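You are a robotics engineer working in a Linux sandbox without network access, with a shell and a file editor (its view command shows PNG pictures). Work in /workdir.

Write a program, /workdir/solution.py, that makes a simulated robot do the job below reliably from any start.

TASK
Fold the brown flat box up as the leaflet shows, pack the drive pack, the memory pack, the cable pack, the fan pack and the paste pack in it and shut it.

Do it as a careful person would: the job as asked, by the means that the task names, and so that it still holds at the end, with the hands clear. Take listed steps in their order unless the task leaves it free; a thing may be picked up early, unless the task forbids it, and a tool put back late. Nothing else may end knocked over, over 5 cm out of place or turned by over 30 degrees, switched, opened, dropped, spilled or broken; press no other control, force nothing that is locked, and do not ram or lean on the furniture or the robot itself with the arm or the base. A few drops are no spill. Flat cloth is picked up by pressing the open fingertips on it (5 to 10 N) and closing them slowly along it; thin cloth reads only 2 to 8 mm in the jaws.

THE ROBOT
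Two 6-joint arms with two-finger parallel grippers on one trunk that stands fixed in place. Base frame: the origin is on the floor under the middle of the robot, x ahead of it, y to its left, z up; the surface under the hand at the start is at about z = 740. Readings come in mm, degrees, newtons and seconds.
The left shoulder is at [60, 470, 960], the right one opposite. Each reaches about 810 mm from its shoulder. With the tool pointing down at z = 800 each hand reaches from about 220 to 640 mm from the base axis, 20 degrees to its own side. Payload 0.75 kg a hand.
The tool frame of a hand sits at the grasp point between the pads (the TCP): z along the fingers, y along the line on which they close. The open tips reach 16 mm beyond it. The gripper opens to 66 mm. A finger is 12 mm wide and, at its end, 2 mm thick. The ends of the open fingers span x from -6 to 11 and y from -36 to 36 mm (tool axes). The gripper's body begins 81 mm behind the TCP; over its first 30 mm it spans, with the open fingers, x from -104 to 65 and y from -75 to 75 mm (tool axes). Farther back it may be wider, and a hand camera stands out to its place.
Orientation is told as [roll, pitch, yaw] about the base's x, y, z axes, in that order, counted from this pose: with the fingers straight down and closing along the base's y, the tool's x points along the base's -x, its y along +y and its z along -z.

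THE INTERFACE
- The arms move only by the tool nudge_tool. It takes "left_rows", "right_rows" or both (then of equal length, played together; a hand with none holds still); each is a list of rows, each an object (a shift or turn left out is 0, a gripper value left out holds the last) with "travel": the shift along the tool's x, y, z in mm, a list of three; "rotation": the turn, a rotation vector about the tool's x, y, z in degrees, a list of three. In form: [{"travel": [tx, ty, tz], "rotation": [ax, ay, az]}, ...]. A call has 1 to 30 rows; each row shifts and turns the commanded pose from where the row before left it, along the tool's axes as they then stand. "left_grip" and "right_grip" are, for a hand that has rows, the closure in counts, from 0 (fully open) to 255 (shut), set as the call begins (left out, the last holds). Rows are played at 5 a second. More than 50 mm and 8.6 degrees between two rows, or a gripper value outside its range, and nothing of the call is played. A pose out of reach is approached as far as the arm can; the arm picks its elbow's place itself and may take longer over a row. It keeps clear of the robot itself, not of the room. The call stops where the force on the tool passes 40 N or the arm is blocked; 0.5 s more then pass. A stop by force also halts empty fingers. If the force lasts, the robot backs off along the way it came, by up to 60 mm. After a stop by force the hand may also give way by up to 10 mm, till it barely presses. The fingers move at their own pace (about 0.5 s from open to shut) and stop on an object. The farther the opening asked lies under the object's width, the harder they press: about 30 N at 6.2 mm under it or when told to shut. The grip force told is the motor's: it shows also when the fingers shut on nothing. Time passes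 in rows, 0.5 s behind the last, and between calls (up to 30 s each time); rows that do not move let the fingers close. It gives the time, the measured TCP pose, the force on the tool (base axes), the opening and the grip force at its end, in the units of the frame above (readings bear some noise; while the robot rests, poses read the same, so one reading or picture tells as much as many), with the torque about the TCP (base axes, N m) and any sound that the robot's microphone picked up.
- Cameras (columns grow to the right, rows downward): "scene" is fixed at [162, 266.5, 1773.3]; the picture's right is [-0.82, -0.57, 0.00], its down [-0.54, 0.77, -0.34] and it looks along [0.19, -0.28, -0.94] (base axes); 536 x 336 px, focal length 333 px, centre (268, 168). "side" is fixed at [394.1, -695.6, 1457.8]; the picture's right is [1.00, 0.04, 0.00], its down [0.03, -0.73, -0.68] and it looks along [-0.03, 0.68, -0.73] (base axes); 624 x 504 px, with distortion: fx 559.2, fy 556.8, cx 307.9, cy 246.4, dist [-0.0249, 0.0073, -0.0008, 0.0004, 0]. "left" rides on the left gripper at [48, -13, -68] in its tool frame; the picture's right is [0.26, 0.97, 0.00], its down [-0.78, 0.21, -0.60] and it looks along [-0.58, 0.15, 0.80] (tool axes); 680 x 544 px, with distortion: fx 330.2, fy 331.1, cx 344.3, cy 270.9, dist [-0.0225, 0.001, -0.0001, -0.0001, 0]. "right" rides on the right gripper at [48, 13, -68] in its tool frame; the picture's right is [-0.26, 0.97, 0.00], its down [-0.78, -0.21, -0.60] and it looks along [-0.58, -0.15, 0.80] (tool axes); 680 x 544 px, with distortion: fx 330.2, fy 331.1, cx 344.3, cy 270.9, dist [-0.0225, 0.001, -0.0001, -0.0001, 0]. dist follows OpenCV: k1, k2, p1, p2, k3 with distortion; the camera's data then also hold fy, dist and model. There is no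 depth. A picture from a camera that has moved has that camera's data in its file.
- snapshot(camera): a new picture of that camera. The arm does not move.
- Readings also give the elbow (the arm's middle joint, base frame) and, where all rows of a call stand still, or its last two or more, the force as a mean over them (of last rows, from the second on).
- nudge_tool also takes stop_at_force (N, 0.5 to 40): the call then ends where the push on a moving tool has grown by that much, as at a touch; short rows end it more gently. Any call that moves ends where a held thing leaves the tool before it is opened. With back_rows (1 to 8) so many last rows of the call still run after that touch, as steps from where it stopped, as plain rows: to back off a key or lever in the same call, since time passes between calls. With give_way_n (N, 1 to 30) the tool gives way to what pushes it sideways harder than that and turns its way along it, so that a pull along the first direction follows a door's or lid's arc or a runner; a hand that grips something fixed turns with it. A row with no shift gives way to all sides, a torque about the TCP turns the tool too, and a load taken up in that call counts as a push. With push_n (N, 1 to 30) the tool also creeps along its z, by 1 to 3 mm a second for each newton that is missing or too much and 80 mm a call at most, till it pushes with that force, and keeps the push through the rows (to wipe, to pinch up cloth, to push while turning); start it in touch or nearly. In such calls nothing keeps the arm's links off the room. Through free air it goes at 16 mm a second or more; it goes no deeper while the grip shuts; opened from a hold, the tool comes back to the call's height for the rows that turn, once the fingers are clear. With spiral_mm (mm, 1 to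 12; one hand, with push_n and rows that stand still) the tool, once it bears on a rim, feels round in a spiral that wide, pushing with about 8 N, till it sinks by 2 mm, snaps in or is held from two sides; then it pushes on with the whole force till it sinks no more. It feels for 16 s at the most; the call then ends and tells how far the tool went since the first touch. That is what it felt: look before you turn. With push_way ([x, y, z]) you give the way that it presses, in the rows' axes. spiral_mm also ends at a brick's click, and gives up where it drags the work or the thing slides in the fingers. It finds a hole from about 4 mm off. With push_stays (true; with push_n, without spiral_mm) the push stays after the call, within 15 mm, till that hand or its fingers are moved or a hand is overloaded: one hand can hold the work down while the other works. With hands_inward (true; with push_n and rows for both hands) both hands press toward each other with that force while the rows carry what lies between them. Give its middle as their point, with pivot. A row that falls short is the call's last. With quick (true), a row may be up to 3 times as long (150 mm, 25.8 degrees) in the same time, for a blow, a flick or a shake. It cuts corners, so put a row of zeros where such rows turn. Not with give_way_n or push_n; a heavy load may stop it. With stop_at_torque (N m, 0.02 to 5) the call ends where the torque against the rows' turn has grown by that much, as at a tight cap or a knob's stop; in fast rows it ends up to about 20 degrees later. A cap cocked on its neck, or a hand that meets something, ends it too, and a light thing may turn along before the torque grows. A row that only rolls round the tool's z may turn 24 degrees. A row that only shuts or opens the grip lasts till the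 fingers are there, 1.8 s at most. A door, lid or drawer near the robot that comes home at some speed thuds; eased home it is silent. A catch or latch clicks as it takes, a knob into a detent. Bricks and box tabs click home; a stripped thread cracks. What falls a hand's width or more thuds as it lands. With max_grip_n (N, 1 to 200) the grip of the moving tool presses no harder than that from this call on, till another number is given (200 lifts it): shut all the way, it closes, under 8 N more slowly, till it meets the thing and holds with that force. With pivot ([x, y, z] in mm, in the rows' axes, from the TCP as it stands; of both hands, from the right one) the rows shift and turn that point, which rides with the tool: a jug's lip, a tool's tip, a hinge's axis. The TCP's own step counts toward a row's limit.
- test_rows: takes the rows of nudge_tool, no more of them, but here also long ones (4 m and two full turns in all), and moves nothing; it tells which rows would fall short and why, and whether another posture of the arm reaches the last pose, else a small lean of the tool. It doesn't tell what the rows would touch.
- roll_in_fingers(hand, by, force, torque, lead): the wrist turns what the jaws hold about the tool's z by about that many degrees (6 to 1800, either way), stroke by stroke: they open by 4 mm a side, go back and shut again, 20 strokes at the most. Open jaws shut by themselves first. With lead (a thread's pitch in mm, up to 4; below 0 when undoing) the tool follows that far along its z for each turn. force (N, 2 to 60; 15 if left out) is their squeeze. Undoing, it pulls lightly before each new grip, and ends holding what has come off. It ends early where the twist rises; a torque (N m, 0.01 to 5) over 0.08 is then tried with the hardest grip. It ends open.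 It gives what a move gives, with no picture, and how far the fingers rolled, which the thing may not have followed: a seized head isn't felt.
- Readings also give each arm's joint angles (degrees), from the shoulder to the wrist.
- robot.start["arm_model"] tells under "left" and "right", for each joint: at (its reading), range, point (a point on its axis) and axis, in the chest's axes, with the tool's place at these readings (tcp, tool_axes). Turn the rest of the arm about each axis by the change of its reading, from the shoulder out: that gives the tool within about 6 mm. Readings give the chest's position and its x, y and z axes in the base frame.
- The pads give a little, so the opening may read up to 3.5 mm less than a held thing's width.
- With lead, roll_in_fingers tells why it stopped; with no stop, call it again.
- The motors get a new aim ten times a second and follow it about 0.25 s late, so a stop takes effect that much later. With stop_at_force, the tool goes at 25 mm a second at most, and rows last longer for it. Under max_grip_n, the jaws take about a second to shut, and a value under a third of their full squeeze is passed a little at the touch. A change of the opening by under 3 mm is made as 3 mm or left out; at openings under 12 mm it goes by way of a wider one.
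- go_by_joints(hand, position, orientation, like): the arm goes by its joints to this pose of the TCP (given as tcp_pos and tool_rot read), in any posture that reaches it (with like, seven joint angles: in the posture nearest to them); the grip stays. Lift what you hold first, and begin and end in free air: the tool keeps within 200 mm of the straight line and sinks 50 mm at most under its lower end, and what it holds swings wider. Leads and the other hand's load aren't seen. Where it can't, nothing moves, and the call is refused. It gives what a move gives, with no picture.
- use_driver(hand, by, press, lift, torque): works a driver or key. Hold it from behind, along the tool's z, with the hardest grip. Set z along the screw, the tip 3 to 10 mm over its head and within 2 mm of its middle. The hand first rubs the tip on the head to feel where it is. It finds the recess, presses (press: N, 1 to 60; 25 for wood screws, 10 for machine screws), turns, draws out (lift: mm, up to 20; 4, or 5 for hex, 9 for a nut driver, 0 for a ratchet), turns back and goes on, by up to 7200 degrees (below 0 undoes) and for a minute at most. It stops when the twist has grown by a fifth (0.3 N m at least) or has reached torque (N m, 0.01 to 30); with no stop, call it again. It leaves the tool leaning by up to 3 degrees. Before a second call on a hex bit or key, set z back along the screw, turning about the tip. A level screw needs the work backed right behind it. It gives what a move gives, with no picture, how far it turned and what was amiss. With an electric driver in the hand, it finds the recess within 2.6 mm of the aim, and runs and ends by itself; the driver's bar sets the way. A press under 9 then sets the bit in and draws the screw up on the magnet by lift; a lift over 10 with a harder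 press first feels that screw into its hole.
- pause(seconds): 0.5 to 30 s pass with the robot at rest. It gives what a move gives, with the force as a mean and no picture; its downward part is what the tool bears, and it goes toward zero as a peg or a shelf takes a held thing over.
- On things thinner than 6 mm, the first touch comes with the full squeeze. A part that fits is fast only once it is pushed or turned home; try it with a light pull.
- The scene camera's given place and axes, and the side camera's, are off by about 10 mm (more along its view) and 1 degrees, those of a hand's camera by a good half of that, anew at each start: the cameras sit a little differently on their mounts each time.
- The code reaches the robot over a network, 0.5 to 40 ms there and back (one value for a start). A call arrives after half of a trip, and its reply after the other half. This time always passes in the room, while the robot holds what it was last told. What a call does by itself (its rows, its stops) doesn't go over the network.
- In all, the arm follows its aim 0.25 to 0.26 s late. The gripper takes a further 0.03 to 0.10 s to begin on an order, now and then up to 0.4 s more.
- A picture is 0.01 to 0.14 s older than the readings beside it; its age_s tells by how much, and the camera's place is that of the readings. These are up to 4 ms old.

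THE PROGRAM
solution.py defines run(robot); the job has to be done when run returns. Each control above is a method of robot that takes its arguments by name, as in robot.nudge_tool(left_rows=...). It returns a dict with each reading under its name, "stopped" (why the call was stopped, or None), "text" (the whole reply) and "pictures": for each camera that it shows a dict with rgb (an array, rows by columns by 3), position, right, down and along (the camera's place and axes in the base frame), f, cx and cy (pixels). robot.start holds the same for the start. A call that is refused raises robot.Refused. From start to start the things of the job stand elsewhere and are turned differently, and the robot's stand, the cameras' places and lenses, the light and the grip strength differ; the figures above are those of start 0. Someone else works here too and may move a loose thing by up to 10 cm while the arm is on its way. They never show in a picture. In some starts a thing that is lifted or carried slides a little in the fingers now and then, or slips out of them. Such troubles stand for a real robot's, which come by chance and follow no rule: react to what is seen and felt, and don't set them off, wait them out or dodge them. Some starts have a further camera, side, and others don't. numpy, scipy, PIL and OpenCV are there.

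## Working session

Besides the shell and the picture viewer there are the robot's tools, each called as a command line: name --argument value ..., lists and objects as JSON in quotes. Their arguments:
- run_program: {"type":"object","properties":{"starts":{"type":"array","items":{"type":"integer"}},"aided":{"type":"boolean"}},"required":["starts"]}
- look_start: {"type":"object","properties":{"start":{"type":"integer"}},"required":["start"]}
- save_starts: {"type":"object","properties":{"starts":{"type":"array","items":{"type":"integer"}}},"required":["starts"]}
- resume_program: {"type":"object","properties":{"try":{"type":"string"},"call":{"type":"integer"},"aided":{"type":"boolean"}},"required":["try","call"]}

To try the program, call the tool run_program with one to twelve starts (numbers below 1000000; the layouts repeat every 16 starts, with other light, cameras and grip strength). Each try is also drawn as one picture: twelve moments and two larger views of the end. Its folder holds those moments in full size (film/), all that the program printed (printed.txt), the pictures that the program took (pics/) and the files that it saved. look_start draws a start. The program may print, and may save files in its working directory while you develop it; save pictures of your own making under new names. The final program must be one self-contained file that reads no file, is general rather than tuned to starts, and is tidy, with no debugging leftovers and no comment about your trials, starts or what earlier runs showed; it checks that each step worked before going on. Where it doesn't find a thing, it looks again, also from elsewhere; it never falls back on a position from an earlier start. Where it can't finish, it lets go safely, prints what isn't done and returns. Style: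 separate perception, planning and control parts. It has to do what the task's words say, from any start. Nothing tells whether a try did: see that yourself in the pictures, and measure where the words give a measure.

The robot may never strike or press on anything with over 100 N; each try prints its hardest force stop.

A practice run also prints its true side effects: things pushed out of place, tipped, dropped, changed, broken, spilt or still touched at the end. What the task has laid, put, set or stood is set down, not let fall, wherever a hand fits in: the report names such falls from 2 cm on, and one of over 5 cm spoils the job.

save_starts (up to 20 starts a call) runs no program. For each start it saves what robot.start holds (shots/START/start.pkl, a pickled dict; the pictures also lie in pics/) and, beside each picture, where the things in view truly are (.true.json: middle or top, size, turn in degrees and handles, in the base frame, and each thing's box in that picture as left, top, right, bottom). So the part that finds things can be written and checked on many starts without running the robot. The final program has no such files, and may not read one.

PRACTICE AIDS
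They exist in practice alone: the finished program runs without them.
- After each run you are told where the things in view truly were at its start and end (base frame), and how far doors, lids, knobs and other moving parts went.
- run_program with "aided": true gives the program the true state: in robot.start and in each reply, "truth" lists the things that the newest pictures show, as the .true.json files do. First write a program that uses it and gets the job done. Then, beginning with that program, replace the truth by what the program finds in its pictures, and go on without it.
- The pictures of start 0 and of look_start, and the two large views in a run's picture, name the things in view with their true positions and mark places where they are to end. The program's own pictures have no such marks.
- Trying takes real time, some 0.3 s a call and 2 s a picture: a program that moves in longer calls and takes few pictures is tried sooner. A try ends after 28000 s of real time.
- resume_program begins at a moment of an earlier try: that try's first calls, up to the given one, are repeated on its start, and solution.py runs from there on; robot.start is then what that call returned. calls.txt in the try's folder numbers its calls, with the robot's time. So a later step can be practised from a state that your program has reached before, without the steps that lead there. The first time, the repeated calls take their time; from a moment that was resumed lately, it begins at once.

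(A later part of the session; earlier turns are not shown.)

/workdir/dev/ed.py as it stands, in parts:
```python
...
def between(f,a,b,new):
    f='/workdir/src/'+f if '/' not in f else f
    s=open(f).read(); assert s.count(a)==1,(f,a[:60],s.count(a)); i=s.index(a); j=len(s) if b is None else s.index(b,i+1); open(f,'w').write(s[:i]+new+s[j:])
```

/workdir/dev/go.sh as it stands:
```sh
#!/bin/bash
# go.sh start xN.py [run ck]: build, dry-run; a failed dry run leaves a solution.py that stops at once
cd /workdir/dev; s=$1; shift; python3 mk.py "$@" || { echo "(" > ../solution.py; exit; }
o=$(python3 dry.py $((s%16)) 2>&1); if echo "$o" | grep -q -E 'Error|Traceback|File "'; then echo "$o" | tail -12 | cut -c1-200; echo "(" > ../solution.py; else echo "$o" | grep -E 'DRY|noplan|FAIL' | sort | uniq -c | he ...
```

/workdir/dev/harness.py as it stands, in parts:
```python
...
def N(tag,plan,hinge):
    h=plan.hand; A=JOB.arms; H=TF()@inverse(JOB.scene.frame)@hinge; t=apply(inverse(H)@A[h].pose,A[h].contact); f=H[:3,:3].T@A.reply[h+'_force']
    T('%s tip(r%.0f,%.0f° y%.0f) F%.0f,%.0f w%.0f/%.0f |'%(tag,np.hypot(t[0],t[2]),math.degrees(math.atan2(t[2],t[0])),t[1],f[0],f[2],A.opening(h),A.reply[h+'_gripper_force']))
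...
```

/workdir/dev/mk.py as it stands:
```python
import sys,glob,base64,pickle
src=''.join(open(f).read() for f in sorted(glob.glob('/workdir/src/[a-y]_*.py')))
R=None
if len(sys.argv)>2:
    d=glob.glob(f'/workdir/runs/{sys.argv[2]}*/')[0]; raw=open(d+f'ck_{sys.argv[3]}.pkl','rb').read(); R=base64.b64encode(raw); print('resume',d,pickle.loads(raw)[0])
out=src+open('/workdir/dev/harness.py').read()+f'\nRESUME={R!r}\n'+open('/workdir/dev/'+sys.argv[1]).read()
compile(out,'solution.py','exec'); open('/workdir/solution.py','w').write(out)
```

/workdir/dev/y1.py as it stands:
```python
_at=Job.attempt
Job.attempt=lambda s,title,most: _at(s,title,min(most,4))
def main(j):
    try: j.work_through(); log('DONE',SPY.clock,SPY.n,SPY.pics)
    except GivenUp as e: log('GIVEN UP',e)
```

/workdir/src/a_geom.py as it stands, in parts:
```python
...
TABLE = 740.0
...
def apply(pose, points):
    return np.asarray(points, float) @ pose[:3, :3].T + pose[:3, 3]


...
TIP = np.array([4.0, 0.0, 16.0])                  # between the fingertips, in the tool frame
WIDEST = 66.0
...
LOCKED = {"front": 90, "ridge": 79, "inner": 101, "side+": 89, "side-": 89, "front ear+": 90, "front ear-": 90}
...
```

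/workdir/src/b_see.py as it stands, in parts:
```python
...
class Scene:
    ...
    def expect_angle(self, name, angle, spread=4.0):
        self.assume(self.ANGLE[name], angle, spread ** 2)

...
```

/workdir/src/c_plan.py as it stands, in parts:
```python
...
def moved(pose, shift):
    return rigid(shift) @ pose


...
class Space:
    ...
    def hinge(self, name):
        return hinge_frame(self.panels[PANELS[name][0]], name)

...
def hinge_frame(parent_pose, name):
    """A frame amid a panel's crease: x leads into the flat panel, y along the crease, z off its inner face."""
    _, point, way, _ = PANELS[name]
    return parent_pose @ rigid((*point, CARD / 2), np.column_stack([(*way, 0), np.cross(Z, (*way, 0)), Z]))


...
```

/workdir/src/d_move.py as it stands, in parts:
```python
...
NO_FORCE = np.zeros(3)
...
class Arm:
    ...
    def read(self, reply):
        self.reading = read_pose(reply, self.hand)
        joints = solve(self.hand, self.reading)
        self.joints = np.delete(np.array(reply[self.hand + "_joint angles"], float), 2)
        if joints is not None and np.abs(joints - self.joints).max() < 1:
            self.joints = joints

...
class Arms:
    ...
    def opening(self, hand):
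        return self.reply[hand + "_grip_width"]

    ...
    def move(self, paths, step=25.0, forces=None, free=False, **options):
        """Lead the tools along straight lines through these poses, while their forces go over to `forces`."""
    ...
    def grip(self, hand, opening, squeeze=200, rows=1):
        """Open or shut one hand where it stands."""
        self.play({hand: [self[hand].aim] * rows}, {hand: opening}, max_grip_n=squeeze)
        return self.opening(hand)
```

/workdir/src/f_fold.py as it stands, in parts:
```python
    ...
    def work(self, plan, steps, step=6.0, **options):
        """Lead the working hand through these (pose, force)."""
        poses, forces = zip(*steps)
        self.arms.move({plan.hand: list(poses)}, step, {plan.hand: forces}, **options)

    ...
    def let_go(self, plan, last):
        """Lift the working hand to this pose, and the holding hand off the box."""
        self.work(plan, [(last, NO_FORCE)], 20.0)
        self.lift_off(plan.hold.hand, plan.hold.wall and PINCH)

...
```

```bash
cd /workdir && cat src/d_move.py | cut -c1-200; cat dev/dry.py | cut -c1-200
```

```text
# ============================================================ control

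SAG = np.array([0.0, 0.95, 0.45, 0.0, 0.0, 0.0])
STICTION = np.array([0.12, 0.68, 0.38, 0.15, 0.2, 0.2])
NO_FORCE = np.zeros(3)


def divided(start, stations):
    """These stations {hand: pose}, with more between those that are too far apart for one row."""
    result = []
    for end in stations:
        gaps = [apart(start[hand], end[hand]) for hand in end]
        parts = max(1, *(math.ceil(max(distance / 49, angle / 8.5)) for distance, angle in gaps))
        result += [{hand: between(start[hand], end[hand], (i + 1) / parts) for hand in end} for i in range(parts)]
        start = end
    return result


def steps(poses):
    """The rows that lead from the first of these poses through the others."""
    changes = [inverse(before) @ after for before, after in zip(poses, poses[1:])]
    return [{"travel": change[:3, 3].tolist(), "rotation": rotation_vector(change[:3, :3]).tolist()} for change in changes]


class Arm:
    """One arm's command: where it should truly be, and what it is told so as to get there."""

    def __init__(self, hand, scene):
        self.hand, self.scene = hand, scene
        self.aim = None                   # the pose that the robot was last told
        self.goal = None                  # where the tool is meant to be
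        self.force = NO_FORCE             # what it is meant to exert there
        self.contact = TIP
        self.way = np.zeros(6)            # which way each joint last turned, -1 to 1
        self.lag = np.array([SAG + STICTION, SAG - STICTION])
        self.reading = self.joints = None

    def read(self, reply):
        self.reading = read_pose(reply, self.hand)
        joints = solve(self.hand, self.reading)
        self.joints = np.delete(np.array(reply[self.hand + "_joint angles"], float), 2)
        if joints is not None and np.abs(joints - self.joints).max() < 1:
            self.joints = joints

    @property
    def true_joints(self):
        return self.joints + self.scene.joint_errors(self.hand)

    @property
    def pose(self):
        return forward(self.hand, self.true_joints)[0]

    def solids(self, in_hand):
        """Rough solids round the whole arm, with these that are given in the tool's frame."""
        pose, _, (shoulder, _, elbow, wrist, *_) = forward(self.hand, self.true_joints)
        star = np.vstack([np.eye(3), -np.eye(3)])
        body = np.vstack([ball[:3] + ball[3] * star for ball in BODY_BALLS])
        links = [np.vstack([end + 45 * star for end in ends]) for ends in ((shoulder, elbow), (elbow, wrist))]
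        return links + [apply(pose, solid) for solid in (body, *in_hand)]

    def rest_here(self):
        self.goal, self.force = self.pose, NO_FORCE

    def joints_for(self, pose):
        joints = solve(self.hand, pose)
        if joints is None:
            raise Failed(f"the {self.hand} hand can't reach far enough")
        return joints

    def aim_for(self, joints, change, force):
        """The pose to command so that the joints, turning by `change`, get here and exert this force."""
        self.way = np.clip(self.way + change / 0.12, -1, 1)
        lag = self.lag[0] + (self.lag[1] - self.lag[0]) * (self.way + 1) / 2
        give = joint_load(self.hand, joints, force, self.contact) / JOINT_STIFFNESS
        told = joints - self.scene.joint_errors(self.hand) - lag + give
        return forward(self.hand, np.clip(told, JOINT_RANGE[0] - 2, JOINT_RANGE[1] + 2))[0]

    def learn_lag(self):
        """After a move through free air, note how far each joint stayed behind its command."""
        told = solve(self.hand, self.aim)
        for side, chosen in enumerate((self.way < -0.99, self.way > 0.99)):
            if told is not None:
                usual = SAG + (1 - 2 * side) * STICTION
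                learnt = np.clip(self.lag[side] + 0.7 * (self.joints - told - self.lag[side]), usual - 0.7, usual + 0.7)
                self.lag[side, chosen] = learnt[chosen]


class Arms:
    """Moves the two arms in true coordinates, and takes pictures."""

    def __init__(self, robot, scene):
        self.robot, self.scene = robot, scene
        self.arm = {hand: Arm(hand, scene) for hand in HANDS}
        self.reply = None
        self.clicked = False                          # whether a click has been heard
        self.take(robot.start)

    def __getitem__(self, hand):
        return self.arm[hand]

    def take(self, reply):
        self.reply = {key: value for key, value in reply.items() if key != "pictures"}
        self.clicked |= bool(re.search(r"heard:.*click", reply.get("text", "")))
        for arm in self.arm.values():
            arm.read(reply)

    def wait(self, seconds):
        self.take(self.robot.pause(seconds=seconds))

    def opening(self, hand):
        return self.reply[hand + "_grip_width"]

    def load(self, hand):
        return np.linalg.norm(self.reply[hand + "_force"])

    def picture(self, camera):
        in_hand = {hand: hand_solids(self.opening(hand), self.scene.carried.get(hand)) for hand in HANDS}
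        others = [solid for hand in HANDS if hand != camera for solid in self[hand].solids(in_hand[hand])]
        return Picture(camera, self.robot.snapshot(camera=camera)["pictures"][camera], in_hand.get(camera, ()), others)

    def swing(self, hand, pose):
        """Go there by the joints; this also makes the robot's command known exactly."""
        arm = self[hand]
        joints = arm.joints_for(pose)
        aim = arm.aim_for(joints, joints - arm.true_joints, NO_FORCE)
        angles = Rotation.from_matrix(aim[:3, :3] @ TOOL_AT_ZERO).as_euler("xyz", degrees=True)
        self.take(self.robot.go_by_joints(hand=hand, position=aim[:3, 3].tolist(), orientation=angles.tolist(),
                                          like=np.insert(joints, 2, 0.0).tolist()))
        arm.aim, arm.goal, arm.force = aim, pose, NO_FORCE

    def play(self, aims, openings=None, **options):
        """Command these poses, one a row. A stop ends the step, unless it was only for something leaving the fingers."""
        aims = {**{hand: [self[hand].aim] for hand in openings or ()}, **aims}
        grips = {hand + "_grip": round(255 * (1 - width / WIDEST)) for hand, width in (openings or {}).items()}
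        stations = [{hand: poses[min(i, len(poses) - 1)] for hand, poses in aims.items()}
                    for i in range(max(len(poses) for poses in aims.values()))]
        while stations:
            stations = divided({hand: self[hand].aim for hand in stations[0]}, stations)
            batch, before = stations[:30], {hand: self[hand].aim for hand in HANDS}
            rows = {hand + "_rows": steps([before[hand]] + [station[hand] for station in batch]) for hand in batch[0]}
            self.take(self.robot.nudge_tool(**rows, **grips, **options))
            stopped = self.reply["stopped"]
            for hand in HANDS:
                self[hand].aim = self[hand].reading if stopped else batch[-1].get(hand, before[hand])
            if stopped and "left the tool" in self.reply["text"]:
                row = re.search(r"in row (\d+)", self.reply["text"])
                stations = [{**before, **station} for station in stations[min(int(row[1]) if row else 30, len(batch)) - 1:]]
            elif stopped or "as far as the arm can" in self.reply["text"]:
                raise Failed(f"the arms were stopped ({stopped or 'out of reach'})")
            else:
                stations = stations[30:]

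    def move(self, paths, step=25.0, forces=None, free=False, **options):
        """Lead the tools along straight lines through these poses, while their forces go over to `forces`."""
        paths = {hand: [self[hand].goal, *(within_reach(hand, pose) for pose in np.reshape(path, (-1, 4, 4)))]
                 for hand, path in paths.items()}
        legs = max(len(path) for path in paths.values()) - 1
        paths = {hand: path + path[-1:] * (legs + 1 - len(path)) for hand, path in paths.items()}
        counts = [max(1, *(math.ceil(max(distance / step, angle / min(7.5, 0.6 * step)))
                           for distance, angle in (apart(*path[leg:leg + 2]) for path in paths.values())))
                  for leg in range(legs)]
        aims = {}
        for hand, path in paths.items():
            arm = self[hand]
            poses = [between(*path[leg:leg + 2], (i + 1) / count) for leg, count in enumerate(counts) for i in range(count)]
            wanted = np.asarray((forces or {}).get(hand, arm.force), float)
            if wanted.ndim == 1:
                poses += poses[-1:] * (len(poses) == 1 and not np.array_equal(wanted, arm.force))
                pushes = [(arm.force + wanted) / 2] + [wanted] * (len(poses) - 1)
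            else:
                wanted = np.vstack([arm.force, wanted])
                pushes = [wanted[leg] + (wanted[leg + 1] - wanted[leg]) * (i + 1) / count
                          for leg, count in enumerate(counts) for i in range(count)]
            joints = [arm.true_joints if free else arm.joints_for(arm.goal)] + [arm.joints_for(pose) for pose in poses]
            aims[hand] = [arm.aim_for(after, after - before, push) for before, after, push in zip(joints, joints[1:], pushes)]
            arm.goal, arm.force = path[-1], pushes[-1]
        self.play(aims, **options)
        for hand in paths if free else ():
            self[hand].learn_lag()

    def press(self, hand, pose, newtons):
        """Set the tool down on something at about this pose, and lean on it from the height at which it comes to rest."""
        arm = self[hand]
        self.move({hand: pose}, 3.0, {hand: -Z * 6})
        arm.goal = moved(pose, Z * np.clip(apply(arm.pose, TIP)[2] - apply(pose, TIP)[2], -4, 8))
        self.move({hand: arm.goal}, forces={hand: -Z * newtons})

    def bear_down(self, hand, newtons):
        """Lean on what the tool holds or meets, and follow it down until it gives way no more."""
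        arm = self[hand]
        for _ in range(4):
            height = arm.pose[2, 3]
            arm.goal = moved(arm.goal, Z * (height + 2.5 - arm.goal[2, 3]))
            self.move({hand: [moved(arm.goal, Z * -2.5)] * 3}, forces={hand: -Z * newtons})
            if height - arm.pose[2, 3] < 2:
                return

    def settle(self, *hands, within=0.8):
        """Trim the commands until these free hands stand at their goals."""
        for _ in range(3):
            misses = {hand: apart(self[hand].pose @ rigid(TIP), self[hand].goal @ rigid(TIP)) for hand in hands}
            off = [hand for hand, (distance, angle) in misses.items() if distance > within or angle > 0.6 * within]
            if not off:
                return
            self.move({hand: self[hand].goal for hand in off}, free=True)

    def travel(self, targets, openings=None):
        """Go through free air to these poses, by a way that is clear."""
        starts, openings = {hand: self[hand].goal for hand in HANDS}, openings or {}
        targets = {hand: pose for hand, pose in targets.items() if max(apart(starts[hand], pose)) > 1}
        if targets:
            paths = Space(self.scene).route(starts, targets, {hand: openings.get(hand, self.opening(hand)) for hand in HANDS})
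            self.move({hand: path[1:] for hand, path in paths.items()}, 42.0, dict.fromkeys(paths, NO_FORCE), free=True,
                      openings=openings)
        elif any(abs(self.opening(hand) - width) > 3 for hand, width in openings.items()):
            self.play({}, openings)

    def grip(self, hand, opening, squeeze=200, rows=1):
        """Open or shut one hand where it stands."""
        self.play({hand: [self[hand].aim] * rows}, {hand: opening}, max_grip_n=squeeze)
        return self.opening(hand)
"""dry.py [start]: run solution.py against a perfect kinematic robot whose pictures show the program's own belief"""
import sys,os,pickle,numpy as np,cv2
D_='/tmp/dry%s'%(sys.argv[1] if len(sys.argv)>1 else ''); os.makedirs(D_,exist_ok=True); os.chdir(D_)
G={'__name__':'sol'}; exec(compile(open('/workdir/solution.py').read(),'solution.py','exec'),G)
from scipy.spatial.transform import Rotation as Rot
st=pickle.load(open(f'/workdir/shots/{sys.argv[1] if len(sys.argv)>1 else 5}/start.pkl','rb'))
import glob,json,inspect,time
def shut_width(h):
    for f in inspect.stack(0):
        L=f.frame.f_locals
        if f.function=='pick_up': return G['PACKS'][L['name']][0]-1.5
        if f.function=='pinch': return 8.2 if L['thick'] else 1.8
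    return 1.5
def truth0():
    D={}
    for f in glob.glob(f'/workdir/shots/{sys.argv[1] if len(sys.argv)>1 else 5}/pics/*.true.json'):
        d=json.load(open(f)); d=d if isinstance(d,list) else [v for v in d.values() if isinstance(v,list)][0]
        D.update({x['name']:x for x in d})
    return D
def find_packs(self,names,pictures):
    D=truth0()
    for n in names:
        t=D.get(n+' pack')
        if t: self.scene.loose[n]=G['box_frame'](*t['centre'][:2],t['yaw']+(90 if t['size'][0]>t['size'][1] else 0))
        else: G['log']('DRY: no pack',n); self.scene.packed[n]=np.eye(4)
G['Job'].find_packs=find_packs
G['Job'].see_pack=lambda self,hand,name,near,reach=0:near
G['bare_table']=lambda sc,p:np.array([(x,y) for x in range(260,700,6) for y in range(-480,520,6)],float)
G['Scene'].fit_=G['Scene'].fit
G['Scene'].fit=lambda s,p,*a:True if G['JOB'].scene.leaflet is not None else s.fit_(p)
G['make_out']=G['fits_pictures']=lambda *a,**k:True
G['Scene'].misfit=lambda *a:0
G['_dump']=lambda *a,**k:(None,{})
G['_q']=lambda *a:''
class Fake:
    class Refused(Exception): pass
    def __init__(s):
        s.start=st; s.P={h:G['read_pose'](st,h) for h in G['HANDS']}; s.w={h:66. for h in s.P}; s.t=0; s.sync=G['RESUME'] is not None
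        s.M={h:G['inverse'](s.P[h])@G['Picture'](h,st['pictures'][h]).given for h in s.P}
    def fix(s):
        if s.sync:
            s.sync=False; A=pickle.loads(G['base64'].b64decode(G['RESUME']))[1]
            for h in s.P: s.P[h]=A['arm'][h]['aim'].copy(); s.w[h]=A['arms']['reply'][h+'_grip_width']
    def q(s,h):
        q=G['solve'](h,s.P[h]); return q+G['SAG']-G['STICTION']*G['JOB'].arms[h].way
    def truth(s):
        p=G['JOB'].scene.place; return [{'name':'brown flat box','centre':[p[0],p[1],741],'yaw':p[2],'tilt':0}]
    def reply(s):
        r={'clock':s.t,'text':'clock'+('\nclock heard: click, click' if any(f.function=='lock_front' for f in inspect.stack(0)) else ''),'stopped':None,'truth':s.truth()}
        for h in s.P:
            q=s.q(h); P=G['forward'](h,q)[0]
            r.update({h+'_tcp_pos':P[:3,3].tolist(),h+'_tool_rot':Rot.from_matrix(P[:3,:3]@G['TOOL_AT_ZERO']).as_euler('xyz',degrees=True).tolist(),h+'_force':[0,0,0],h+'_wrist_torque':[0,0,0],h+'_gri
        return r
    def nudge_tool(s,**k):
        s.fix()
        for h in s.P:
            for r in k.get(h+'_rows',[]):
                assert np.linalg.norm(r['travel'])<=50 and np.linalg.norm(r['rotation'])<=8.6
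                s.P[h]=G['nudged'](s.P[h],np.r_[r['travel'],r['rotation']]); q=G['solve'](h,s.P[h])
                if q is None or (q<G['JOINT_RANGE'][0]-5).any() or (q>G['JOINT_RANGE'][1]+5).any(): G['log']('DRY: row out of range',h,q)
            if h+'_grip' in k:
                w=66*(1-k[h+'_grip']/255); s.w[h]=w if w>1 else shut_width(h)
        s.t+=.5+.2*max(len(k.get(h+'_rows',[])) for h in s.P); return s.reply()
    def go_by_joints(s,hand,position,orientation,like=None):
        s.fix(); s.P[hand]=G['read_pose']({hand+'_tcp_pos':position,hand+'_tool_rot':orientation},hand); s.t+=2; return s.reply()
    def pause(s,seconds): s.fix(); s.t+=seconds; return s.reply()
    def snapshot(s,camera):
        s.fix(); d=dict(st['pictures'][camera]); sc=G['JOB'].scene
        if camera in s.P:
            C=G['forward'](camera,s.q(camera))[0]@s.M[camera]; d.update(position=C[:3,3],right=C[:3,0],down=C[:3,1],along=C[:3,2])
        if (camera in s.P or 'scene' in sc.tones) and 'left' not in sc.tones:
            p=G['Picture'](camera,d); m=G['draw_solids'](p,sc.camera(p),sc.solids()); t,c=sc.tones.get(camera,(-.12,.15))
            col=lambda f:np.array([100+155*f,100,100-155*f]); d['rgb']=np.where(m[...,None]>0,col(c),col(t)).astype(np.uint8)
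        return {'pictures':{camera:d},'text':'','truth':s.truth()}
G['run'](Fake()); G['_LOG'].close(); L=open('log.txt').read().split('\n')
print('\n'.join(l for l in L if len(sys.argv)>2 or not l.startswith(('     ','[','cal ')) or 'File' in l))
```

```bash
cd /workdir && python3 - <<'E'
exec(open('/workdir/dev/ed.py').read())
between('f_fold.py', "        top = moved(arms[hand].pose, Z * (TABLE + 55", "    # ---- the lid\n", '''        self.press_wall_top(plan, -hinge[:3, 0])
        for name, angle in LOCKED.items():
            scene.expect_angle(name, angle, 1.5)

    def press_wall_top(self, plan, inward):
        """Let go of the rolled wall and level its top with the shut fingers, working toward its inner edge."""
        arms, hand = self.arms, plan.hand
        top = moved(arms[hand].pose, Z * (TABLE + 55 - apply(arms[hand].pose, TIP)[2]))
        self.work(plan, [(moved(arms[hand].pose, Z * 2), NO_FORCE)])
        arms.grip(hand, min(arms.opening(hand) + 22, WIDEST))
        self.work(plan, [(moved(top, Z * 14), NO_FORCE)], 20.0)
        arms.grip(hand, 0)
        for offset in (0, 2, 4):
            spot = moved(top, inward * offset)
            arms.move({hand: moved(spot, Z * 10)}, free=True)
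            self.work(plan, [(spot, -Z * 12)] + [(spot, -Z * 24)] * 4, 8.0)
            N('pressed', plan, hinge_frame(self.scene.frame, "front"))  # DEV
            past_edge = apply(arms[hand].pose, TIP)[2] < TABLE + 45
            self.work(plan, [(spot, NO_FORCE), (moved(spot, Z * 14), NO_FORCE)], 20.0)
            N('off', plan, hinge_frame(self.scene.frame, "front"))  # DEV
            if past_edge:
                break
        self.let_go(plan, moved(top, Z * 30))

''')
E
cat dev/ed.py; grep -n "press_wall_top" -A6 src/f_fold.py | head -30 | cut -c1-160; grep -n "# ---- the lid" -B4 -A3 src/f_fold.py; grep -E 'pressed|off tip' runs/065_start45/log.txt | cut -c1-200
```

```text
def sub(f,a,b):
    f='/workdir/src/'+f if '/' not in f else f
    s=open(f).read(); assert s.count(a)==1,(f,a[:60],s.count(a)); open(f,'w').write(s.replace(a,b))
def between(f,a,b,new):
    f='/workdir/src/'+f if '/' not in f else f
    s=open(f).read(); assert s.count(a)==1,(f,a[:60],s.count(a)); i=s.index(a); j=len(s) if b is None else s.index(b,i+1); open(f,'w').write(s[:i]+new+s[j:])
284:        self.press_wall_top(plan, -hinge[:3, 0])
285-        for name, angle in LOCKED.items():
286-            scene.expect_angle(name, angle, 1.5)
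287-
288:    def press_wall_top(self, plan, inward):
289-        """Let go of the rolled wall and level its top with the shut fingers, working toward its inner edge."""
290-        arms, hand = self.arms, plan.hand
291-        top = moved(arms[hand].pose, Z * (TABLE + 55 - apply(arms[hand].pose, TIP)[2]))
292-        self.work(plan, [(moved(arms[hand].pose, Z * 2), NO_FORCE)])
293-        arms.grip(hand, min(arms.opening(hand) + 22, WIDEST))
294-        self.work(plan, [(moved(top, Z * 14), NO_FORCE)], 20.0)
304-            if past_edge:
305-                break
306-        self.let_go(plan, moved(top, Z * 30))
307-
308:    # ---- the lid
309-
310-    def push_lid(self, plan, frame, way, newtons, step):
311-        poses = [on_lid(frame, plan.axes, *station) for station in way]
[337] pressed tip(r53,86° y7) F-2,31 w0/17 | (408, -38, 741, 5, 0) bwall=1 fwall=90 innerwall=88 -fear=90 -side=90 +bear=94 +fear=90 +side=89 walltop=91
[338] off tip(r67,87° y10) F-1,-5 w0/18 | (408, -38, 742, 5, 0) bwall=1 fwall=90 innerwall=88 -fear=90 -side=90 +bear=94 +fear=90 +side=89 walltop=91
[340] pressed tip(r34,99° y4) F-5,10 w0/18 | (401, -47, 741, 6, 0) bwall=1 fwall=90 innerwall=87 -fear=90 -side=90 +bear=94 +fear=90 +side=89 walltop=92
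[341] off tip(r68,96° y13) F-1,-5 w0/17 | (401, -47, 743, 6, 1) bwall=1 fwall=90 innerwall=87 -fear=90 -side=90 +bear=94 +fear=90 +side=89 walltop=92
[343] pressed tip(r35,99° y3) F-2,9 w0/17 | (400, -48, 741, 6, 0) bwall=1 fwall=90 innerwall=87 -fear=90 -side=90 +bear=94 +fear=90 +side=89 walltop=92
[344] off tip(r68,98° y15) F-2,-5 w0/17 | (399, -48, 743, 6, 1) bwall=1 fwall=90 innerwall=87 -fear=90 -side=90 +bear=94 +fear=90 +side=89 walltop=92
[346] pressed tip(r34,100° y3) F-3,9 w0/17 | (399, -48, 741, 6, 0) bwall=1 fwall=90 innerwall=88 -fear=90 -side=90 +bear=94 +fear=90 +side=89 walltop=92
[347] off tip(r69,99° y15) F-2,-5 w0/18 | (398, -48, 743, 6, 1) bwall=1 fwall=90 innerwall=88 -fear=90 -side=90 +bear=94 +fear=90 +side=89 walltop=92
```

```bash
cd /workdir && dev/go.sh 5 y1.py && tail -3 /tmp/dry5/log.txt | cut -c1-200
```

```text
built
[514]   ROUTE ['left', 'right'] 3
[518] t=687 SURVEY [418 -70   0] e   back=89 lid=92 flap=87 wing+=91 wing-=91
DONE 686.6 518 163
```

run_program --starts '[54,55,56,57,58,59,60,61,62,63,64,65]' --aided true

```text
start 54: the program ran to its end; ended at 960 s after 653 calls; force stops 0; side effects: none; picture: runs/066_start54/film.png
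truly, at the start (base frame, mm): brown flat box middle [411.0, -172.0, 741.0], turned -24.0 degrees; drive pack middle [554.0, 373.0, 748.0], turned -143.0 degrees; brown flat box inside top [411.0, -170.0, 743.0], turned -24.0 degrees; memory pack middle [371.0, 205.0, 748.0], turned -64.0 degrees; cable pack middle [493.0, -406.0, 749.0], turned -56.0 degrees; fan pack middle [496.0, -537.0, 749.0], turned -150.0 degrees; paste pack middle [387.0, 316.0, 749.0], turned -53.0 degrees; brown flat box front wall middle [365.0, -275.0, 741.0], turned to -0.0 degrees (shut 90.0, open 0.0); brown flat box wall top middle [353.0, -303.0, 741.0], turned to -0.0 degrees (shut 90.0, open 0.0); brown flat box inner wall middle [341.0, -330.0, 741.0], turned to -0.0 degrees (shut 90.0, open 0.0); brown flat box right front ear middle [483.0, -326.0, 741.0], turned to -0.0 degrees (shut 90.0, open 0.0); brown flat box right side middle [528.0, -223.0, 741.0], turned to 0.0 degrees (shut 90.0, open 0.0); brown flat box left front ear middle [248.0, -223.0, 741.0], turned to -0.0 degrees (shut 90.0, open 0.0); brown flat box left side middle [293.0, -120.0, 741.0], turned to 0.0 degrees (shut 90.0, open 0.0); brown flat box left lid wing middle [393.0, 81.0, 741.0], turned to 0.0 degrees (shut 90.0, open 0.0); brown flat box left back ear middle [339.0, -17.0, 741.0], turned to 0.0 degrees (shut 90.0, open 0.0)
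truly, at the end (base frame, mm): brown flat box middle [423.0, -77.0, 741.0], turned 3.0 degrees; drive pack middle [419.0, -76.0, 751.0], turned -180.0 degrees; brown flat box inside top [423.0, -75.0, 743.0], turned 3.0 degrees; memory pack middle [367.0, -81.0, 751.0], turned 3.0 degrees; cable pack middle [477.0, -73.0, 752.0], turned 2.0 degrees; fan pack middle [372.0, -76.0, 769.0], turned 93.0 degrees; paste pack middle [426.0, -77.0, 769.0], turned 3.0 degrees; brown flat box left lid wing middle [326.0, -77.0, 770.0], turned to 91.9 degrees (shut 90.0, open 0.0); brown flat box left side middle [321.0, -82.0, 768.0], turned to 89.8 degrees (shut 90.0, open 0.0); brown flat box lid middle [422.0, -70.0, 791.0], turned to 94.3 degrees (shut 90.0, open 0.0); brown flat box left back ear middle [346.0, 2.0, 768.0], turned to 92.3 degrees (shut 90.0, open 0.0); brown flat box left front ear middle [355.0, -164.0, 768.0], turned to 89.6 degrees (shut 90.0, open 0.0); brown flat box wall top middle [427.0, -160.0, 795.0], turned to 88.4 degrees (shut 90.0, open 0.0); brown flat box inner wall middle [427.0, -156.0, 769.0], turned to 90.9 degrees (shut 90.0, open 0.0); brown flat box lid flap middle [427.0, -152.0, 766.0], turned to 85.5 degrees (shut 90.0, open 0.0); brown flat box back wall middle [418.0, 11.0, 768.0], turned to 88.0 degrees (shut 90.0, open 0.0)
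truly, parts that move: brown flat box front wall turns from 90 (shut) to 0 (open) degrees: -0 at the start, -0 to 90.5 on the way, 89.5 at the end; brown flat box wall top turns from 90 (shut) to 0 (open) degrees: -0 at the start, -0 to 97.4 on the way, 88.4 at the end; brown flat box inner wall turns from 90 (shut) to 0 (open) degrees: -0 at the start, -0 to 110.1 on the way, 90.9 at the end; brown flat box right front ear turns from 90 (shut) to 0 (open) degrees: -0 at the start, -75 to 152.8 on the way, 89.6 at the end; brown flat box right side turns from 90 (shut) to 0 (open) degrees: 0 at the start, 0 to 160 on the way, 89.2 at the end; brown flat box left front ear turns from 90 (shut) to 0 (open) degrees: -0 at the start, -66.1 to 152.3 on the way, 89.6 at the end; brown flat box left side turns from 90 (shut) to 0 (open) degrees: 0 at the start, 0 to 157.4 on the way, 89.8 at the end; brown flat box left lid wing turns from 90 (shut) to 0 (open) degrees: 0 at the start, 0 to 157.2 on the way, 91.9 at the end

start 55: the program ran to its end; ended at 896 s after 599 calls; force stops 0; side effects: none; picture: runs/066_start55/film.png
truly, at the start (base frame, mm): brown flat box middle [439.0, -99.0, 741.0], turned 3.0 degrees; drive pack middle [583.0, 351.0, 748.0], turned -17.0 degrees; brown flat box inside top [439.0, -97.0, 743.0], turned 3.0 degrees; memory pack middle [423.0, 327.0, 748.0], turned -133.0 degrees; cable pack middle [607.0, -329.0, 749.0], turned -16.0 degrees; fan pack middle [461.0, -379.0, 749.0], turned -83.0 degrees; paste pack middle [405.0, 466.0, 749.0], turned 15.0 degrees; brown flat box front wall middle [445.0, -212.0, 741.0], turned to -0.0 degrees (shut 90.0, open 0.0); brown flat box left front ear middle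 [317.0, -218.0, 741.0], turned to -0.0 degrees (shut 90.0, open 0.0); brown flat box left side middle [311.0, -105.0, 741.0], turned to 0.0 degrees (shut 90.0, open 0.0); brown flat box wall top middle [446.0, -242.0, 741.0], turned to -0.0 degrees (shut 90.0, open 0.0); brown flat box inner wall middle [448.0, -271.0, 741.0], turned to -0.0 degrees (shut 90.0, open 0.0); brown flat box back wall middle [434.0, 14.0, 741.0], turned to -0.0 degrees (shut 90.0, open 0.0); brown flat box left lid wing middle [311.0, 120.0, 741.0], turned to 0.0 degrees (shut 90.0, open 0.0); brown flat box right front ear middle [573.0, -205.0, 741.0], turned to -0.0 degrees (shut 90.0, open 0.0); brown flat box left back ear middle [306.0, 7.0, 741.0], turned to 0.0 degrees (shut 90.0, open 0.0)
truly, at the end (base frame, mm): brown flat box middle [420.0, -76.0, 741.0], turned 5.0 degrees; drive pack middle [420.0, -73.0, 751.0], turned -176.0 degrees; brown flat box inside top [420.0, -75.0, 743.0], turned 5.0 degrees; memory pack middle [366.0, -79.0, 751.0], turned 5.0 degrees; cable pack middle [475.0, -71.0, 752.0], turned 4.0 degrees; fan pack middle [368.0, -80.0, 768.0], turned -85.0 degrees; paste pack middle [423.0, -75.0, 769.0], turned -175.0 degrees; brown flat box left lid wing middle [324.0, -80.0, 770.0], turned to 91.7 degrees (shut 90.0, open 0.0); brown flat box left side middle [319.0, -85.0, 768.0], turned to 89.8 degrees (shut 90.0, open 0.0); brown flat box lid middle [420.0, -70.0, 791.0], turned to 94.2 degrees (shut 90.0, open 0.0); brown flat box left back ear middle [342.0, -1.0, 768.0], turned to 92.8 degrees (shut 90.0, open 0.0); brown flat box left front ear middle [355.0, -165.0, 768.0], turned to 89.6 degrees (shut 90.0, open 0.0); brown flat box wall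 top middle [427.0, -160.0, 795.0], turned to 87.6 degrees (shut 90.0, open 0.0); brown flat box back wall middle [413.0, 11.0, 768.0], turned to 88.1 degrees (shut 90.0, open 0.0); brown flat box inner wall middle [427.0, -156.0, 769.0], turned to 91.6 degrees (shut 90.0, open 0.0); brown flat box lid flap middle [426.0, -152.0, 766.0], turned to 85.6 degrees (shut 90.0, open 0.0)
truly, parts that move: brown flat box front wall turns from 90 (shut) to 0 (open) degrees: -0 at the start, -0 to 90.5 on the way, 89.5 at the end; brown flat box left front ear turns from 90 (shut) to 0 (open) degrees: -0 at the start, -34.4 to 147.9 on the way, 89.6 at the end; brown flat box left side turns from 90 (shut) to 0 (open) degrees: 0 at the start, 0 to 147.6 on the way, 89.8 at the end; brown flat box wall top turns from 90 (shut) to 0 (open) degrees: -0 at the start, -0.1 to 97.2 on the way, 87.6 at the end; brown flat box inner wall turns from 90 (shut) to 0 (open) degrees: -0 at the start, -0 to 111.6 on the way, 91.6 at the end; brown flat box back wall turns from 90 (shut) to 0 (open) degrees: -0 at the start, -0 to 90.7 on the way, 88.1 at the end; brown flat box left lid wing turns from 90 (shut) to 0 (open) degrees: 0 at the start, 0 to 157 on the way, 91.7 at the end; brown flat box right front ear turns from 90 (shut) to 0 (open) degrees: -0 at the start, -75 to 152.5 on the way, 89.7 at the end

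start 56: the program ran to its end; ended at 921 s after 618 calls; force stops 1, the hardest at 40 N; side effects: none; picture: runs/066_start56/film.png
truly, at the start (base frame, mm): brown flat box middle [443.0, -132.0, 741.0], turned 32.0 degrees; drive pack middle [522.0, 290.0, 748.0], turned 39.0 degrees; brown flat box inside top [442.0, -131.0, 743.0], turned 32.0 degrees; memory pack middle [402.0, 283.0, 748.0], turned 128.0 degrees; cable pack middle [556.0, -413.0, 749.0], turned -145.0 degrees; fan pack middle [308.0, -421.0, 749.0], turned -56.0 degrees; paste pack middle [374.0, 406.0, 749.0], turned -126.0 degrees; brown flat box lid middle [325.0, 55.0, 741.0], turned to -0.0 degrees (shut 90.0, open 0.0); brown flat box left back ear middle [275.0, -105.0, 741.0], turned to 0.0 degrees (shut 90.0, open 0.0); brown flat box left side middle [335.0, -201.0, 741.0], turned to 0.0 degrees (shut 90.0, open 0.0); brown flat box right lid wing middle [423.0, 121.0, 741.0], turned to 0.0 degrees (shut 90.0, open 0.0); brown flat box lid flap middle [270.0, 143.0, 741.0], turned to 0.0 degrees (shut 90.0, open 0.0); brown flat box back wall middle [383.0, -36.0, 741.0], turned to -0.0 degrees (shut 90.0, open 0.0); brown flat box left lid wing middle [224.0, -5.0, 741.0], turned to 0.0 degrees (shut 90.0, open 0.0); brown flat box right back ear middle [491.0, 31.0, 741.0], turned to 0.0 degrees (shut 90.0, open 0.0); brown flat box left front ear middle [395.0, -296.0, 741.0], turned to -0.0 degrees (shut 90.0, open 0.0)
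truly, at the end (base frame, mm): brown flat box middle [424.0, -87.0, 741.0], turned 3.0 degrees; drive pack middle [423.0, -94.0, 751.0], turned 4.0 degrees; brown flat box inside top [424.0, -85.0, 743.0], turned 3.0 degrees; memory pack middle [369.0, -87.0, 751.0], turned -176.0 degrees; cable pack middle [477.0, -84.0, 752.0], turned -178.0 degrees; fan pack middle [372.0, -89.0, 768.0], turned -87.0 degrees; paste pack middle [427.0, -92.0, 769.0], turned 5.0 degrees; brown flat box left lid wing middle [327.0, -87.0, 770.0], turned to 90.0 degrees (shut 90.0, open 0.0); brown flat box left side middle [322.0, -92.0, 768.0], turned to 89.7 degrees (shut 90.0, open 0.0); brown flat box lid middle [424.0, -80.0, 791.0], turned to 94.3 degrees (shut 90.0, open 0.0); brown flat box left back ear middle [348.0, -8.0, 768.0], turned to 91.9 degrees (shut 90.0, open 0.0); brown flat box left front ear middle [356.0, -173.0, 768.0], turned to 89.6 degrees (shut 90.0, open 0.0); brown flat box wall top middle [428.0, -170.0, 795.0], turned to 88.3 degrees (shut 90.0, open 0.0); brown flat box back wall middle [420.0, 1.0, 768.0], turned to 88.0 degrees (shut 90.0, open 0.0); brown flat box inner wall middle [428.0, -166.0, 769.0], turned to 90.9 degrees (shut 90.0, open 0.0); brown flat box lid flap middle [428.0, -162.0, 766.0], turned to 85.5 degrees (shut 90.0, open 0.0)
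truly, parts that move: brown flat box lid turns from 90 (shut) to 0 (open) degrees: -0 at the start, -3.6 to 94.3 on the way, 94.3 at the end; brown flat box left back ear turns from 90 (shut) to 0 (open) degrees: 0 at the start, -50.8 to 165.3 on the way, 91.9 at the end; brown flat box left side turns from 90 (shut) to 0 (open) degrees: 0 at the start, 0 to 152.6 on the way, 89.7 at the end; brown flat box right lid wing turns from 90 (shut) to 0 (open) degrees: 0 at the start, 0 to 164.8 on the way, 96.2 at the end; brown flat box lid flap turns from 90 (shut) to 0 (open) degrees: 0 at the start, 0 to 107.3 on the way, 85.5 at the end; brown flat box back wall turns from 90 (shut) to 0 (open) degrees: -0 at the start, -0.1 to 90.6 on the way, 88 at the end; brown flat box left lid wing turns from 90 (shut) to 0 (open) degrees: 0 at the start, 0 to 154.2 on the way, 90 at the end; brown flat box right back ear turns from 90 (shut) to 0 (open) degrees: 0 at the start, -27.9 to 164.1 on the way, 92.2 at the end

start 57: the program ran to its end; ended at 908 s after 625 calls; force stops 0; side effects: none; picture: runs/066_start57/film.png
truly, at the start (base frame, mm): brown flat box middle [352.0, -67.0, 741.0], turned -30.0 degrees; drive pack middle [336.0, 301.0, 748.0], turned 61.0 degrees; brown flat box inside top [353.0, -65.0, 743.0], turned -30.0 degrees; memory pack middle [304.0, 440.0, 748.0], turned -161.0 degrees; cable pack middle [449.0, -309.0, 749.0], turned -64.0 degrees; fan pack middle [292.0, -436.0, 749.0], turned -108.0 degrees; paste pack middle [483.0, 374.0, 749.0], turned 91.0 degrees; brown flat box right front ear middle [407.0, -228.0, 741.0], turned to -0.0 degrees (shut 90.0, open 0.0); brown flat box front wall middle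 [295.0, -165.0, 741.0], turned to -0.0 degrees (shut 90.0, open 0.0); brown flat box right side middle [463.0, -130.0, 741.0], turned to 0.0 degrees (shut 90.0, open 0.0); brown flat box left back ear middle [296.0, 95.0, 741.0], turned to 0.0 degrees (shut 90.0, open 0.0); brown flat box wall top middle [281.0, -191.0, 741.0], turned to -0.0 degrees (shut 90.0, open 0.0); brown flat box left lid wing middle [361.0, 187.0, 741.0], turned to 0.0 degrees (shut 90.0, open 0.0); brown flat box inner wall middle [266.0, -216.0, 741.0], turned to -0.0 degrees (shut 90.0, open 0.0); brown flat box back wall middle [408.0, 32.0, 741.0], turned to -0.0 degrees (shut 90.0, open 0.0); brown flat box lid middle [462.0, 125.0, 741.0], turned to 0.0 degrees (shut 90.0, open 0.0)
truly, at the end (base frame, mm): brown flat box middle [420.0, -78.0, 741.0], turned 3.0 degrees; drive pack middle [420.0, -85.0, 751.0], turned -178.0 degrees; memory pack middle [364.0, -83.0, 751.0], turned 2.0 degrees; cable pack middle [476.0, -68.0, 752.0], turned -178.0 degrees; fan pack middle [369.0, -79.0, 768.0], turned -176.0 degrees; paste pack middle [421.0, -78.0, 769.0], turned -177.0 degrees; brown flat box left lid wing middle [324.0, -78.0, 771.0], turned to 95.7 degrees (shut 90.0, open 0.0); brown flat box left side middle [318.0, -83.0, 768.0], turned to 89.7 degrees (shut 90.0, open 0.0); brown flat box lid middle [419.0, -71.0, 791.0], turned to 94.3 degrees (shut 90.0, open 0.0); brown flat box left back ear middle [343.0, 0.0, 768.0], turned to 92.1 degrees (shut 90.0, open 0.0); brown flat box wall top middle [424.0, -161.0, 795.0], turned to 86.6 degrees (shut 90.0, open 0.0); brown flat box back wall middle [415.0, 10.0, 768.0], turned to 88.0 degrees (shut 90.0, open 0.0); brown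 flat box inner wall middle [424.0, -157.0, 769.0], turned to 92.6 degrees (shut 90.0, open 0.0); brown flat box lid flap middle [424.0, -153.0, 766.0], turned to 85.5 degrees (shut 90.0, open 0.0); brown flat box front wall middle [424.0, -164.0, 768.0], turned to 89.5 degrees (shut 90.0, open 0.0); brown flat box right back ear middle [487.0, 8.0, 768.0], turned to 92.3 degrees (shut 90.0, open 0.0)
truly, parts that move: brown flat box right front ear turns from 90 (shut) to 0 (open) degrees: -0 at the start, -72.4 to 159.8 on the way, 89.6 at the end; brown flat box front wall turns from 90 (shut) to 0 (open) degrees: -0 at the start, -0 to 90.6 on the way, 89.5 at the end; brown flat box right side turns from 90 (shut) to 0 (open) degrees: 0 at the start, 0 to 159.2 on the way, 89.8 at the end; brown flat box left back ear turns from 90 (shut) to 0 (open) degrees: 0 at the start, -64.5 to 164.6 on the way, 92.1 at the end; brown flat box wall top turns from 90 (shut) to 0 (open) degrees: -0 at the start, -0 to 97.1 on the way, 86.6 at the end; brown flat box left lid wing turns from 90 (shut) to 0 (open) degrees: 0 at the start, 0 to 163.4 on the way, 95.7 at the end; brown flat box inner wall turns from 90 (shut) to 0 (open) degrees: -0 at the start, -0 to 111.8 on the way, 92.6 at the end; brown flat box back wall turns from 90 (shut) to 0 (open) degrees: -0 at the start, -0 to 90.7 on the way, 88 at the end

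start 58: the program ran to its end; ended at 880 s after 599 calls; force stops 0; side effects: none; picture: runs/066_start58/film.png
truly, at the start (base frame, mm): brown flat box middle [450.0, -73.0, 741.0], turned -13.0 degrees; drive pack middle [549.0, 376.0, 748.0], turned -85.0 degrees; brown flat box inside top [450.0, -71.0, 743.0], turned -13.0 degrees; memory pack middle [345.0, 483.0, 748.0], turned 148.0 degrees; cable pack middle [417.0, -312.0, 749.0], turned -65.0 degrees; fan pack middle [313.0, -335.0, 749.0], turned 57.0 degrees; paste pack middle [476.0, 483.0, 749.0], turned -65.0 degrees; brown flat box left lid wing middle [384.0, 172.0, 741.0], turned to 0.0 degrees (shut 90.0, open 0.0); brown flat box left front ear middle [300.0, -154.0, 741.0], turned to -0.0 degrees (shut 90.0, open 0.0); brown flat box left back ear middle [350.0, 65.0, 741.0], turned to 0.0 degrees (shut 90.0, open 0.0); brown flat box left side middle [325.0, -44.0, 741.0], turned to 0.0 degrees (shut 90.0, open 0.0); brown flat box lid middle [498.0, 143.0, 741.0], turned to 0.0 degrees (shut 90.0, open 0.0); brown flat box front wall middle [425.0, -183.0, 741.0], turned to -0.0 degrees (shut 90.0, open 0.0); brown flat box lid flap middle [521.0, 244.0, 741.0], turned to 0.0 degrees (shut 90.0, open 0.0); brown flat box wall top middle [418.0, -212.0, 741.0], turned to -0.0 degrees (shut 90.0, open 0.0); brown flat box back wall middle [475.0, 38.0, 741.0], turned to -0.0 degrees (shut 90.0, open 0.0)
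truly, at the end (base frame, mm): brown flat box middle [421.0, -82.0, 741.0], turned 5.0 degrees; drive pack middle [420.0, -84.0, 751.0], turned -175.0 degrees; brown flat box inside top [421.0, -81.0, 743.0], turned 5.0 degrees; memory pack middle [365.0, -85.0, 751.0], turned -175.0 degrees; cable pack middle [475.0, -75.0, 752.0], turned -176.0 degrees; fan pack middle [367.0, -84.0, 768.0], turned 5.0 degrees; paste pack middle [421.0, -80.0, 769.0], turned 6.0 degrees; brown flat box left lid wing middle [325.0, -87.0, 770.0], turned to 91.5 degrees (shut 90.0, open 0.0); brown flat box left side middle [320.0, -92.0, 768.0], turned to 89.7 degrees (shut 90.0, open 0.0); brown flat box lid middle [420.0, -75.0, 791.0], turned to 94.5 degrees (shut 90.0, open 0.0); brown flat box left back ear middle [342.0, -6.0, 768.0], turned to 90.3 degrees (shut 90.0, open 0.0); brown flat box left front ear middle [356.0, -172.0, 768.0], turned to 89.6 degrees (shut 90.0, open 0.0); brown flat box wall top middle [428.0, -166.0, 795.0], turned to 87.4 degrees (shut 90.0, open 0.0); brown flat box back wall middle [413.0, 5.0, 768.0], turned to 87.8 degrees (shut 90.0, open 0.0); brown flat box inner wall middle [428.0, -162.0, 769.0], turned to 91.9 degrees (shut 90.0, open 0.0); brown flat box lid flap middle [428.0, -157.0, 766.0], turned to 85.3 degrees (shut 90.0, open 0.0)
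truly, parts that move: brown flat box left lid wing turns from 90 (shut) to 0 (open) degrees: 0 at the start, 0 to 156.6 on the way, 91.5 at the end; brown flat box left front ear turns from 90 (shut) to 0 (open) degrees: -0 at the start, -62.3 to 146.3 on the way, 89.6 at the end; brown flat box left back ear turns from 90 (shut) to 0 (open) degrees: 0 at the start, -62.3 to 164.7 on the way, 90.3 at the end; brown flat box left side turns from 90 (shut) to 0 (open) degrees: 0 at the start, 0 to 156 on the way, 89.7 at the end; brown flat box lid turns from 90 (shut) to 0 (open) degrees: 0 at the start, -3.1 to 94.6 on the way, 94.5 at the end; brown flat box front wall turns from 90 (shut) to 0 (open) degrees: -0 at the start, -0 to 90.5 on the way, 89.5 at the end; brown flat box lid flap turns from 90 (shut) to 0 (open) degrees: 0 at the start, 0 to 107.4 on the way, 85.3 at the end; brown flat box wall top turns from 90 (shut) to 0 (open) degrees: -0 at the start, -0 to 97.4 on the way, 87.4 at the end

start 59: the program ran to its end; ended at 992 s after 684 calls; force stops 0; side effects: none; picture: runs/066_start59/film.png
truly, at the start (base frame, mm): brown flat box middle [455.0, -154.0, 741.0], turned -4.0 degrees; drive pack middle [473.0, 266.0, 748.0], turned 30.0 degrees; brown flat box inside top [455.0, -152.0, 743.0], turned -4.0 degrees; memory pack middle [289.0, 230.0, 748.0], turned 35.0 degrees; cable pack middle [426.0, -483.0, 749.0], turned 119.0 degrees; fan pack middle [308.0, -436.0, 749.0], turned -84.0 degrees; paste pack middle [448.0, 412.0, 749.0], turned 78.0 degrees; brown flat box left lid wing middle [353.0, 78.0, 741.0], turned to 0.0 degrees (shut 90.0, open 0.0); brown flat box left back ear middle [335.0,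 -33.0, 741.0], turned to 0.0 degrees (shut 90.0, open 0.0); brown flat box lid middle [470.0, 67.0, 741.0], turned to 0.0 degrees (shut 90.0, open 0.0); brown flat box left side middle [327.0, -146.0, 741.0], turned to 0.0 degrees (shut 90.0, open 0.0); brown flat box back wall middle [463.0, -41.0, 741.0], turned to -0.0 degrees (shut 90.0, open 0.0); brown flat box left front ear middle [320.0, -258.0, 741.0], turned to -0.0 degrees (shut 90.0, open 0.0); brown flat box lid flap middle [476.0, 170.0, 741.0], turned to 0.0 degrees (shut 90.0, open 0.0); brown flat box front wall middle [448.0, -267.0, 741.0], turned to -0.0 degrees (shut 90.0, open 0.0); brown flat box wall top middle [446.0, -297.0, 741.0], turned to -0.0 degrees (shut 90.0, open 0.0)
truly, at the end (base frame, mm): brown flat box middle [416.0, -57.0, 741.0], turned 6.0 degrees; drive pack middle [412.0, -70.0, 751.0], turned 1.0 degrees; brown flat box inside top [416.0, -56.0, 743.0], turned 6.0 degrees; memory pack middle [362.0, -59.0, 751.0], turned -174.0 degrees; cable pack middle [469.0, -49.0, 752.0], turned 5.0 degrees; fan pack middle [367.0, -60.0, 769.0], turned -85.0 degrees; paste pack middle [416.0, -56.0, 769.0], turned -174.0 degrees; brown flat box left lid wing middle [320.0, -63.0, 770.0], turned to 90.7 degrees (shut 90.0, open 0.0); brown flat box left side middle [315.0, -67.0, 768.0], turned to 89.8 degrees (shut 90.0, open 0.0); brown flat box lid middle [416.0, -51.0, 791.0], turned to 93.6 degrees (shut 90.0, open 0.0); brown flat box left back ear middle [336.0, 16.0, 768.0], turned to 94.7 degrees (shut 90.0, open 0.0); brown flat box left front ear middle [352.0, -147.0, 768.0], turned to 89.6 degrees (shut 90.0, open 0.0); brown flat box wall top middle [424.0, -140.0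, 795.0], turned to 85.2 degrees (shut 90.0, open 0.0); brown flat box inner wall middle [424.0, -137.0, 769.0], turned to 94.0 degrees (shut 90.0, open 0.0); brown flat box lid flap middle [424.0, -132.0, 766.0], turned to 86.4 degrees (shut 90.0, open 0.0); brown flat box back wall middle [408.0, 30.0, 768.0], turned to 88.7 degrees (shut 90.0, open 0.0)
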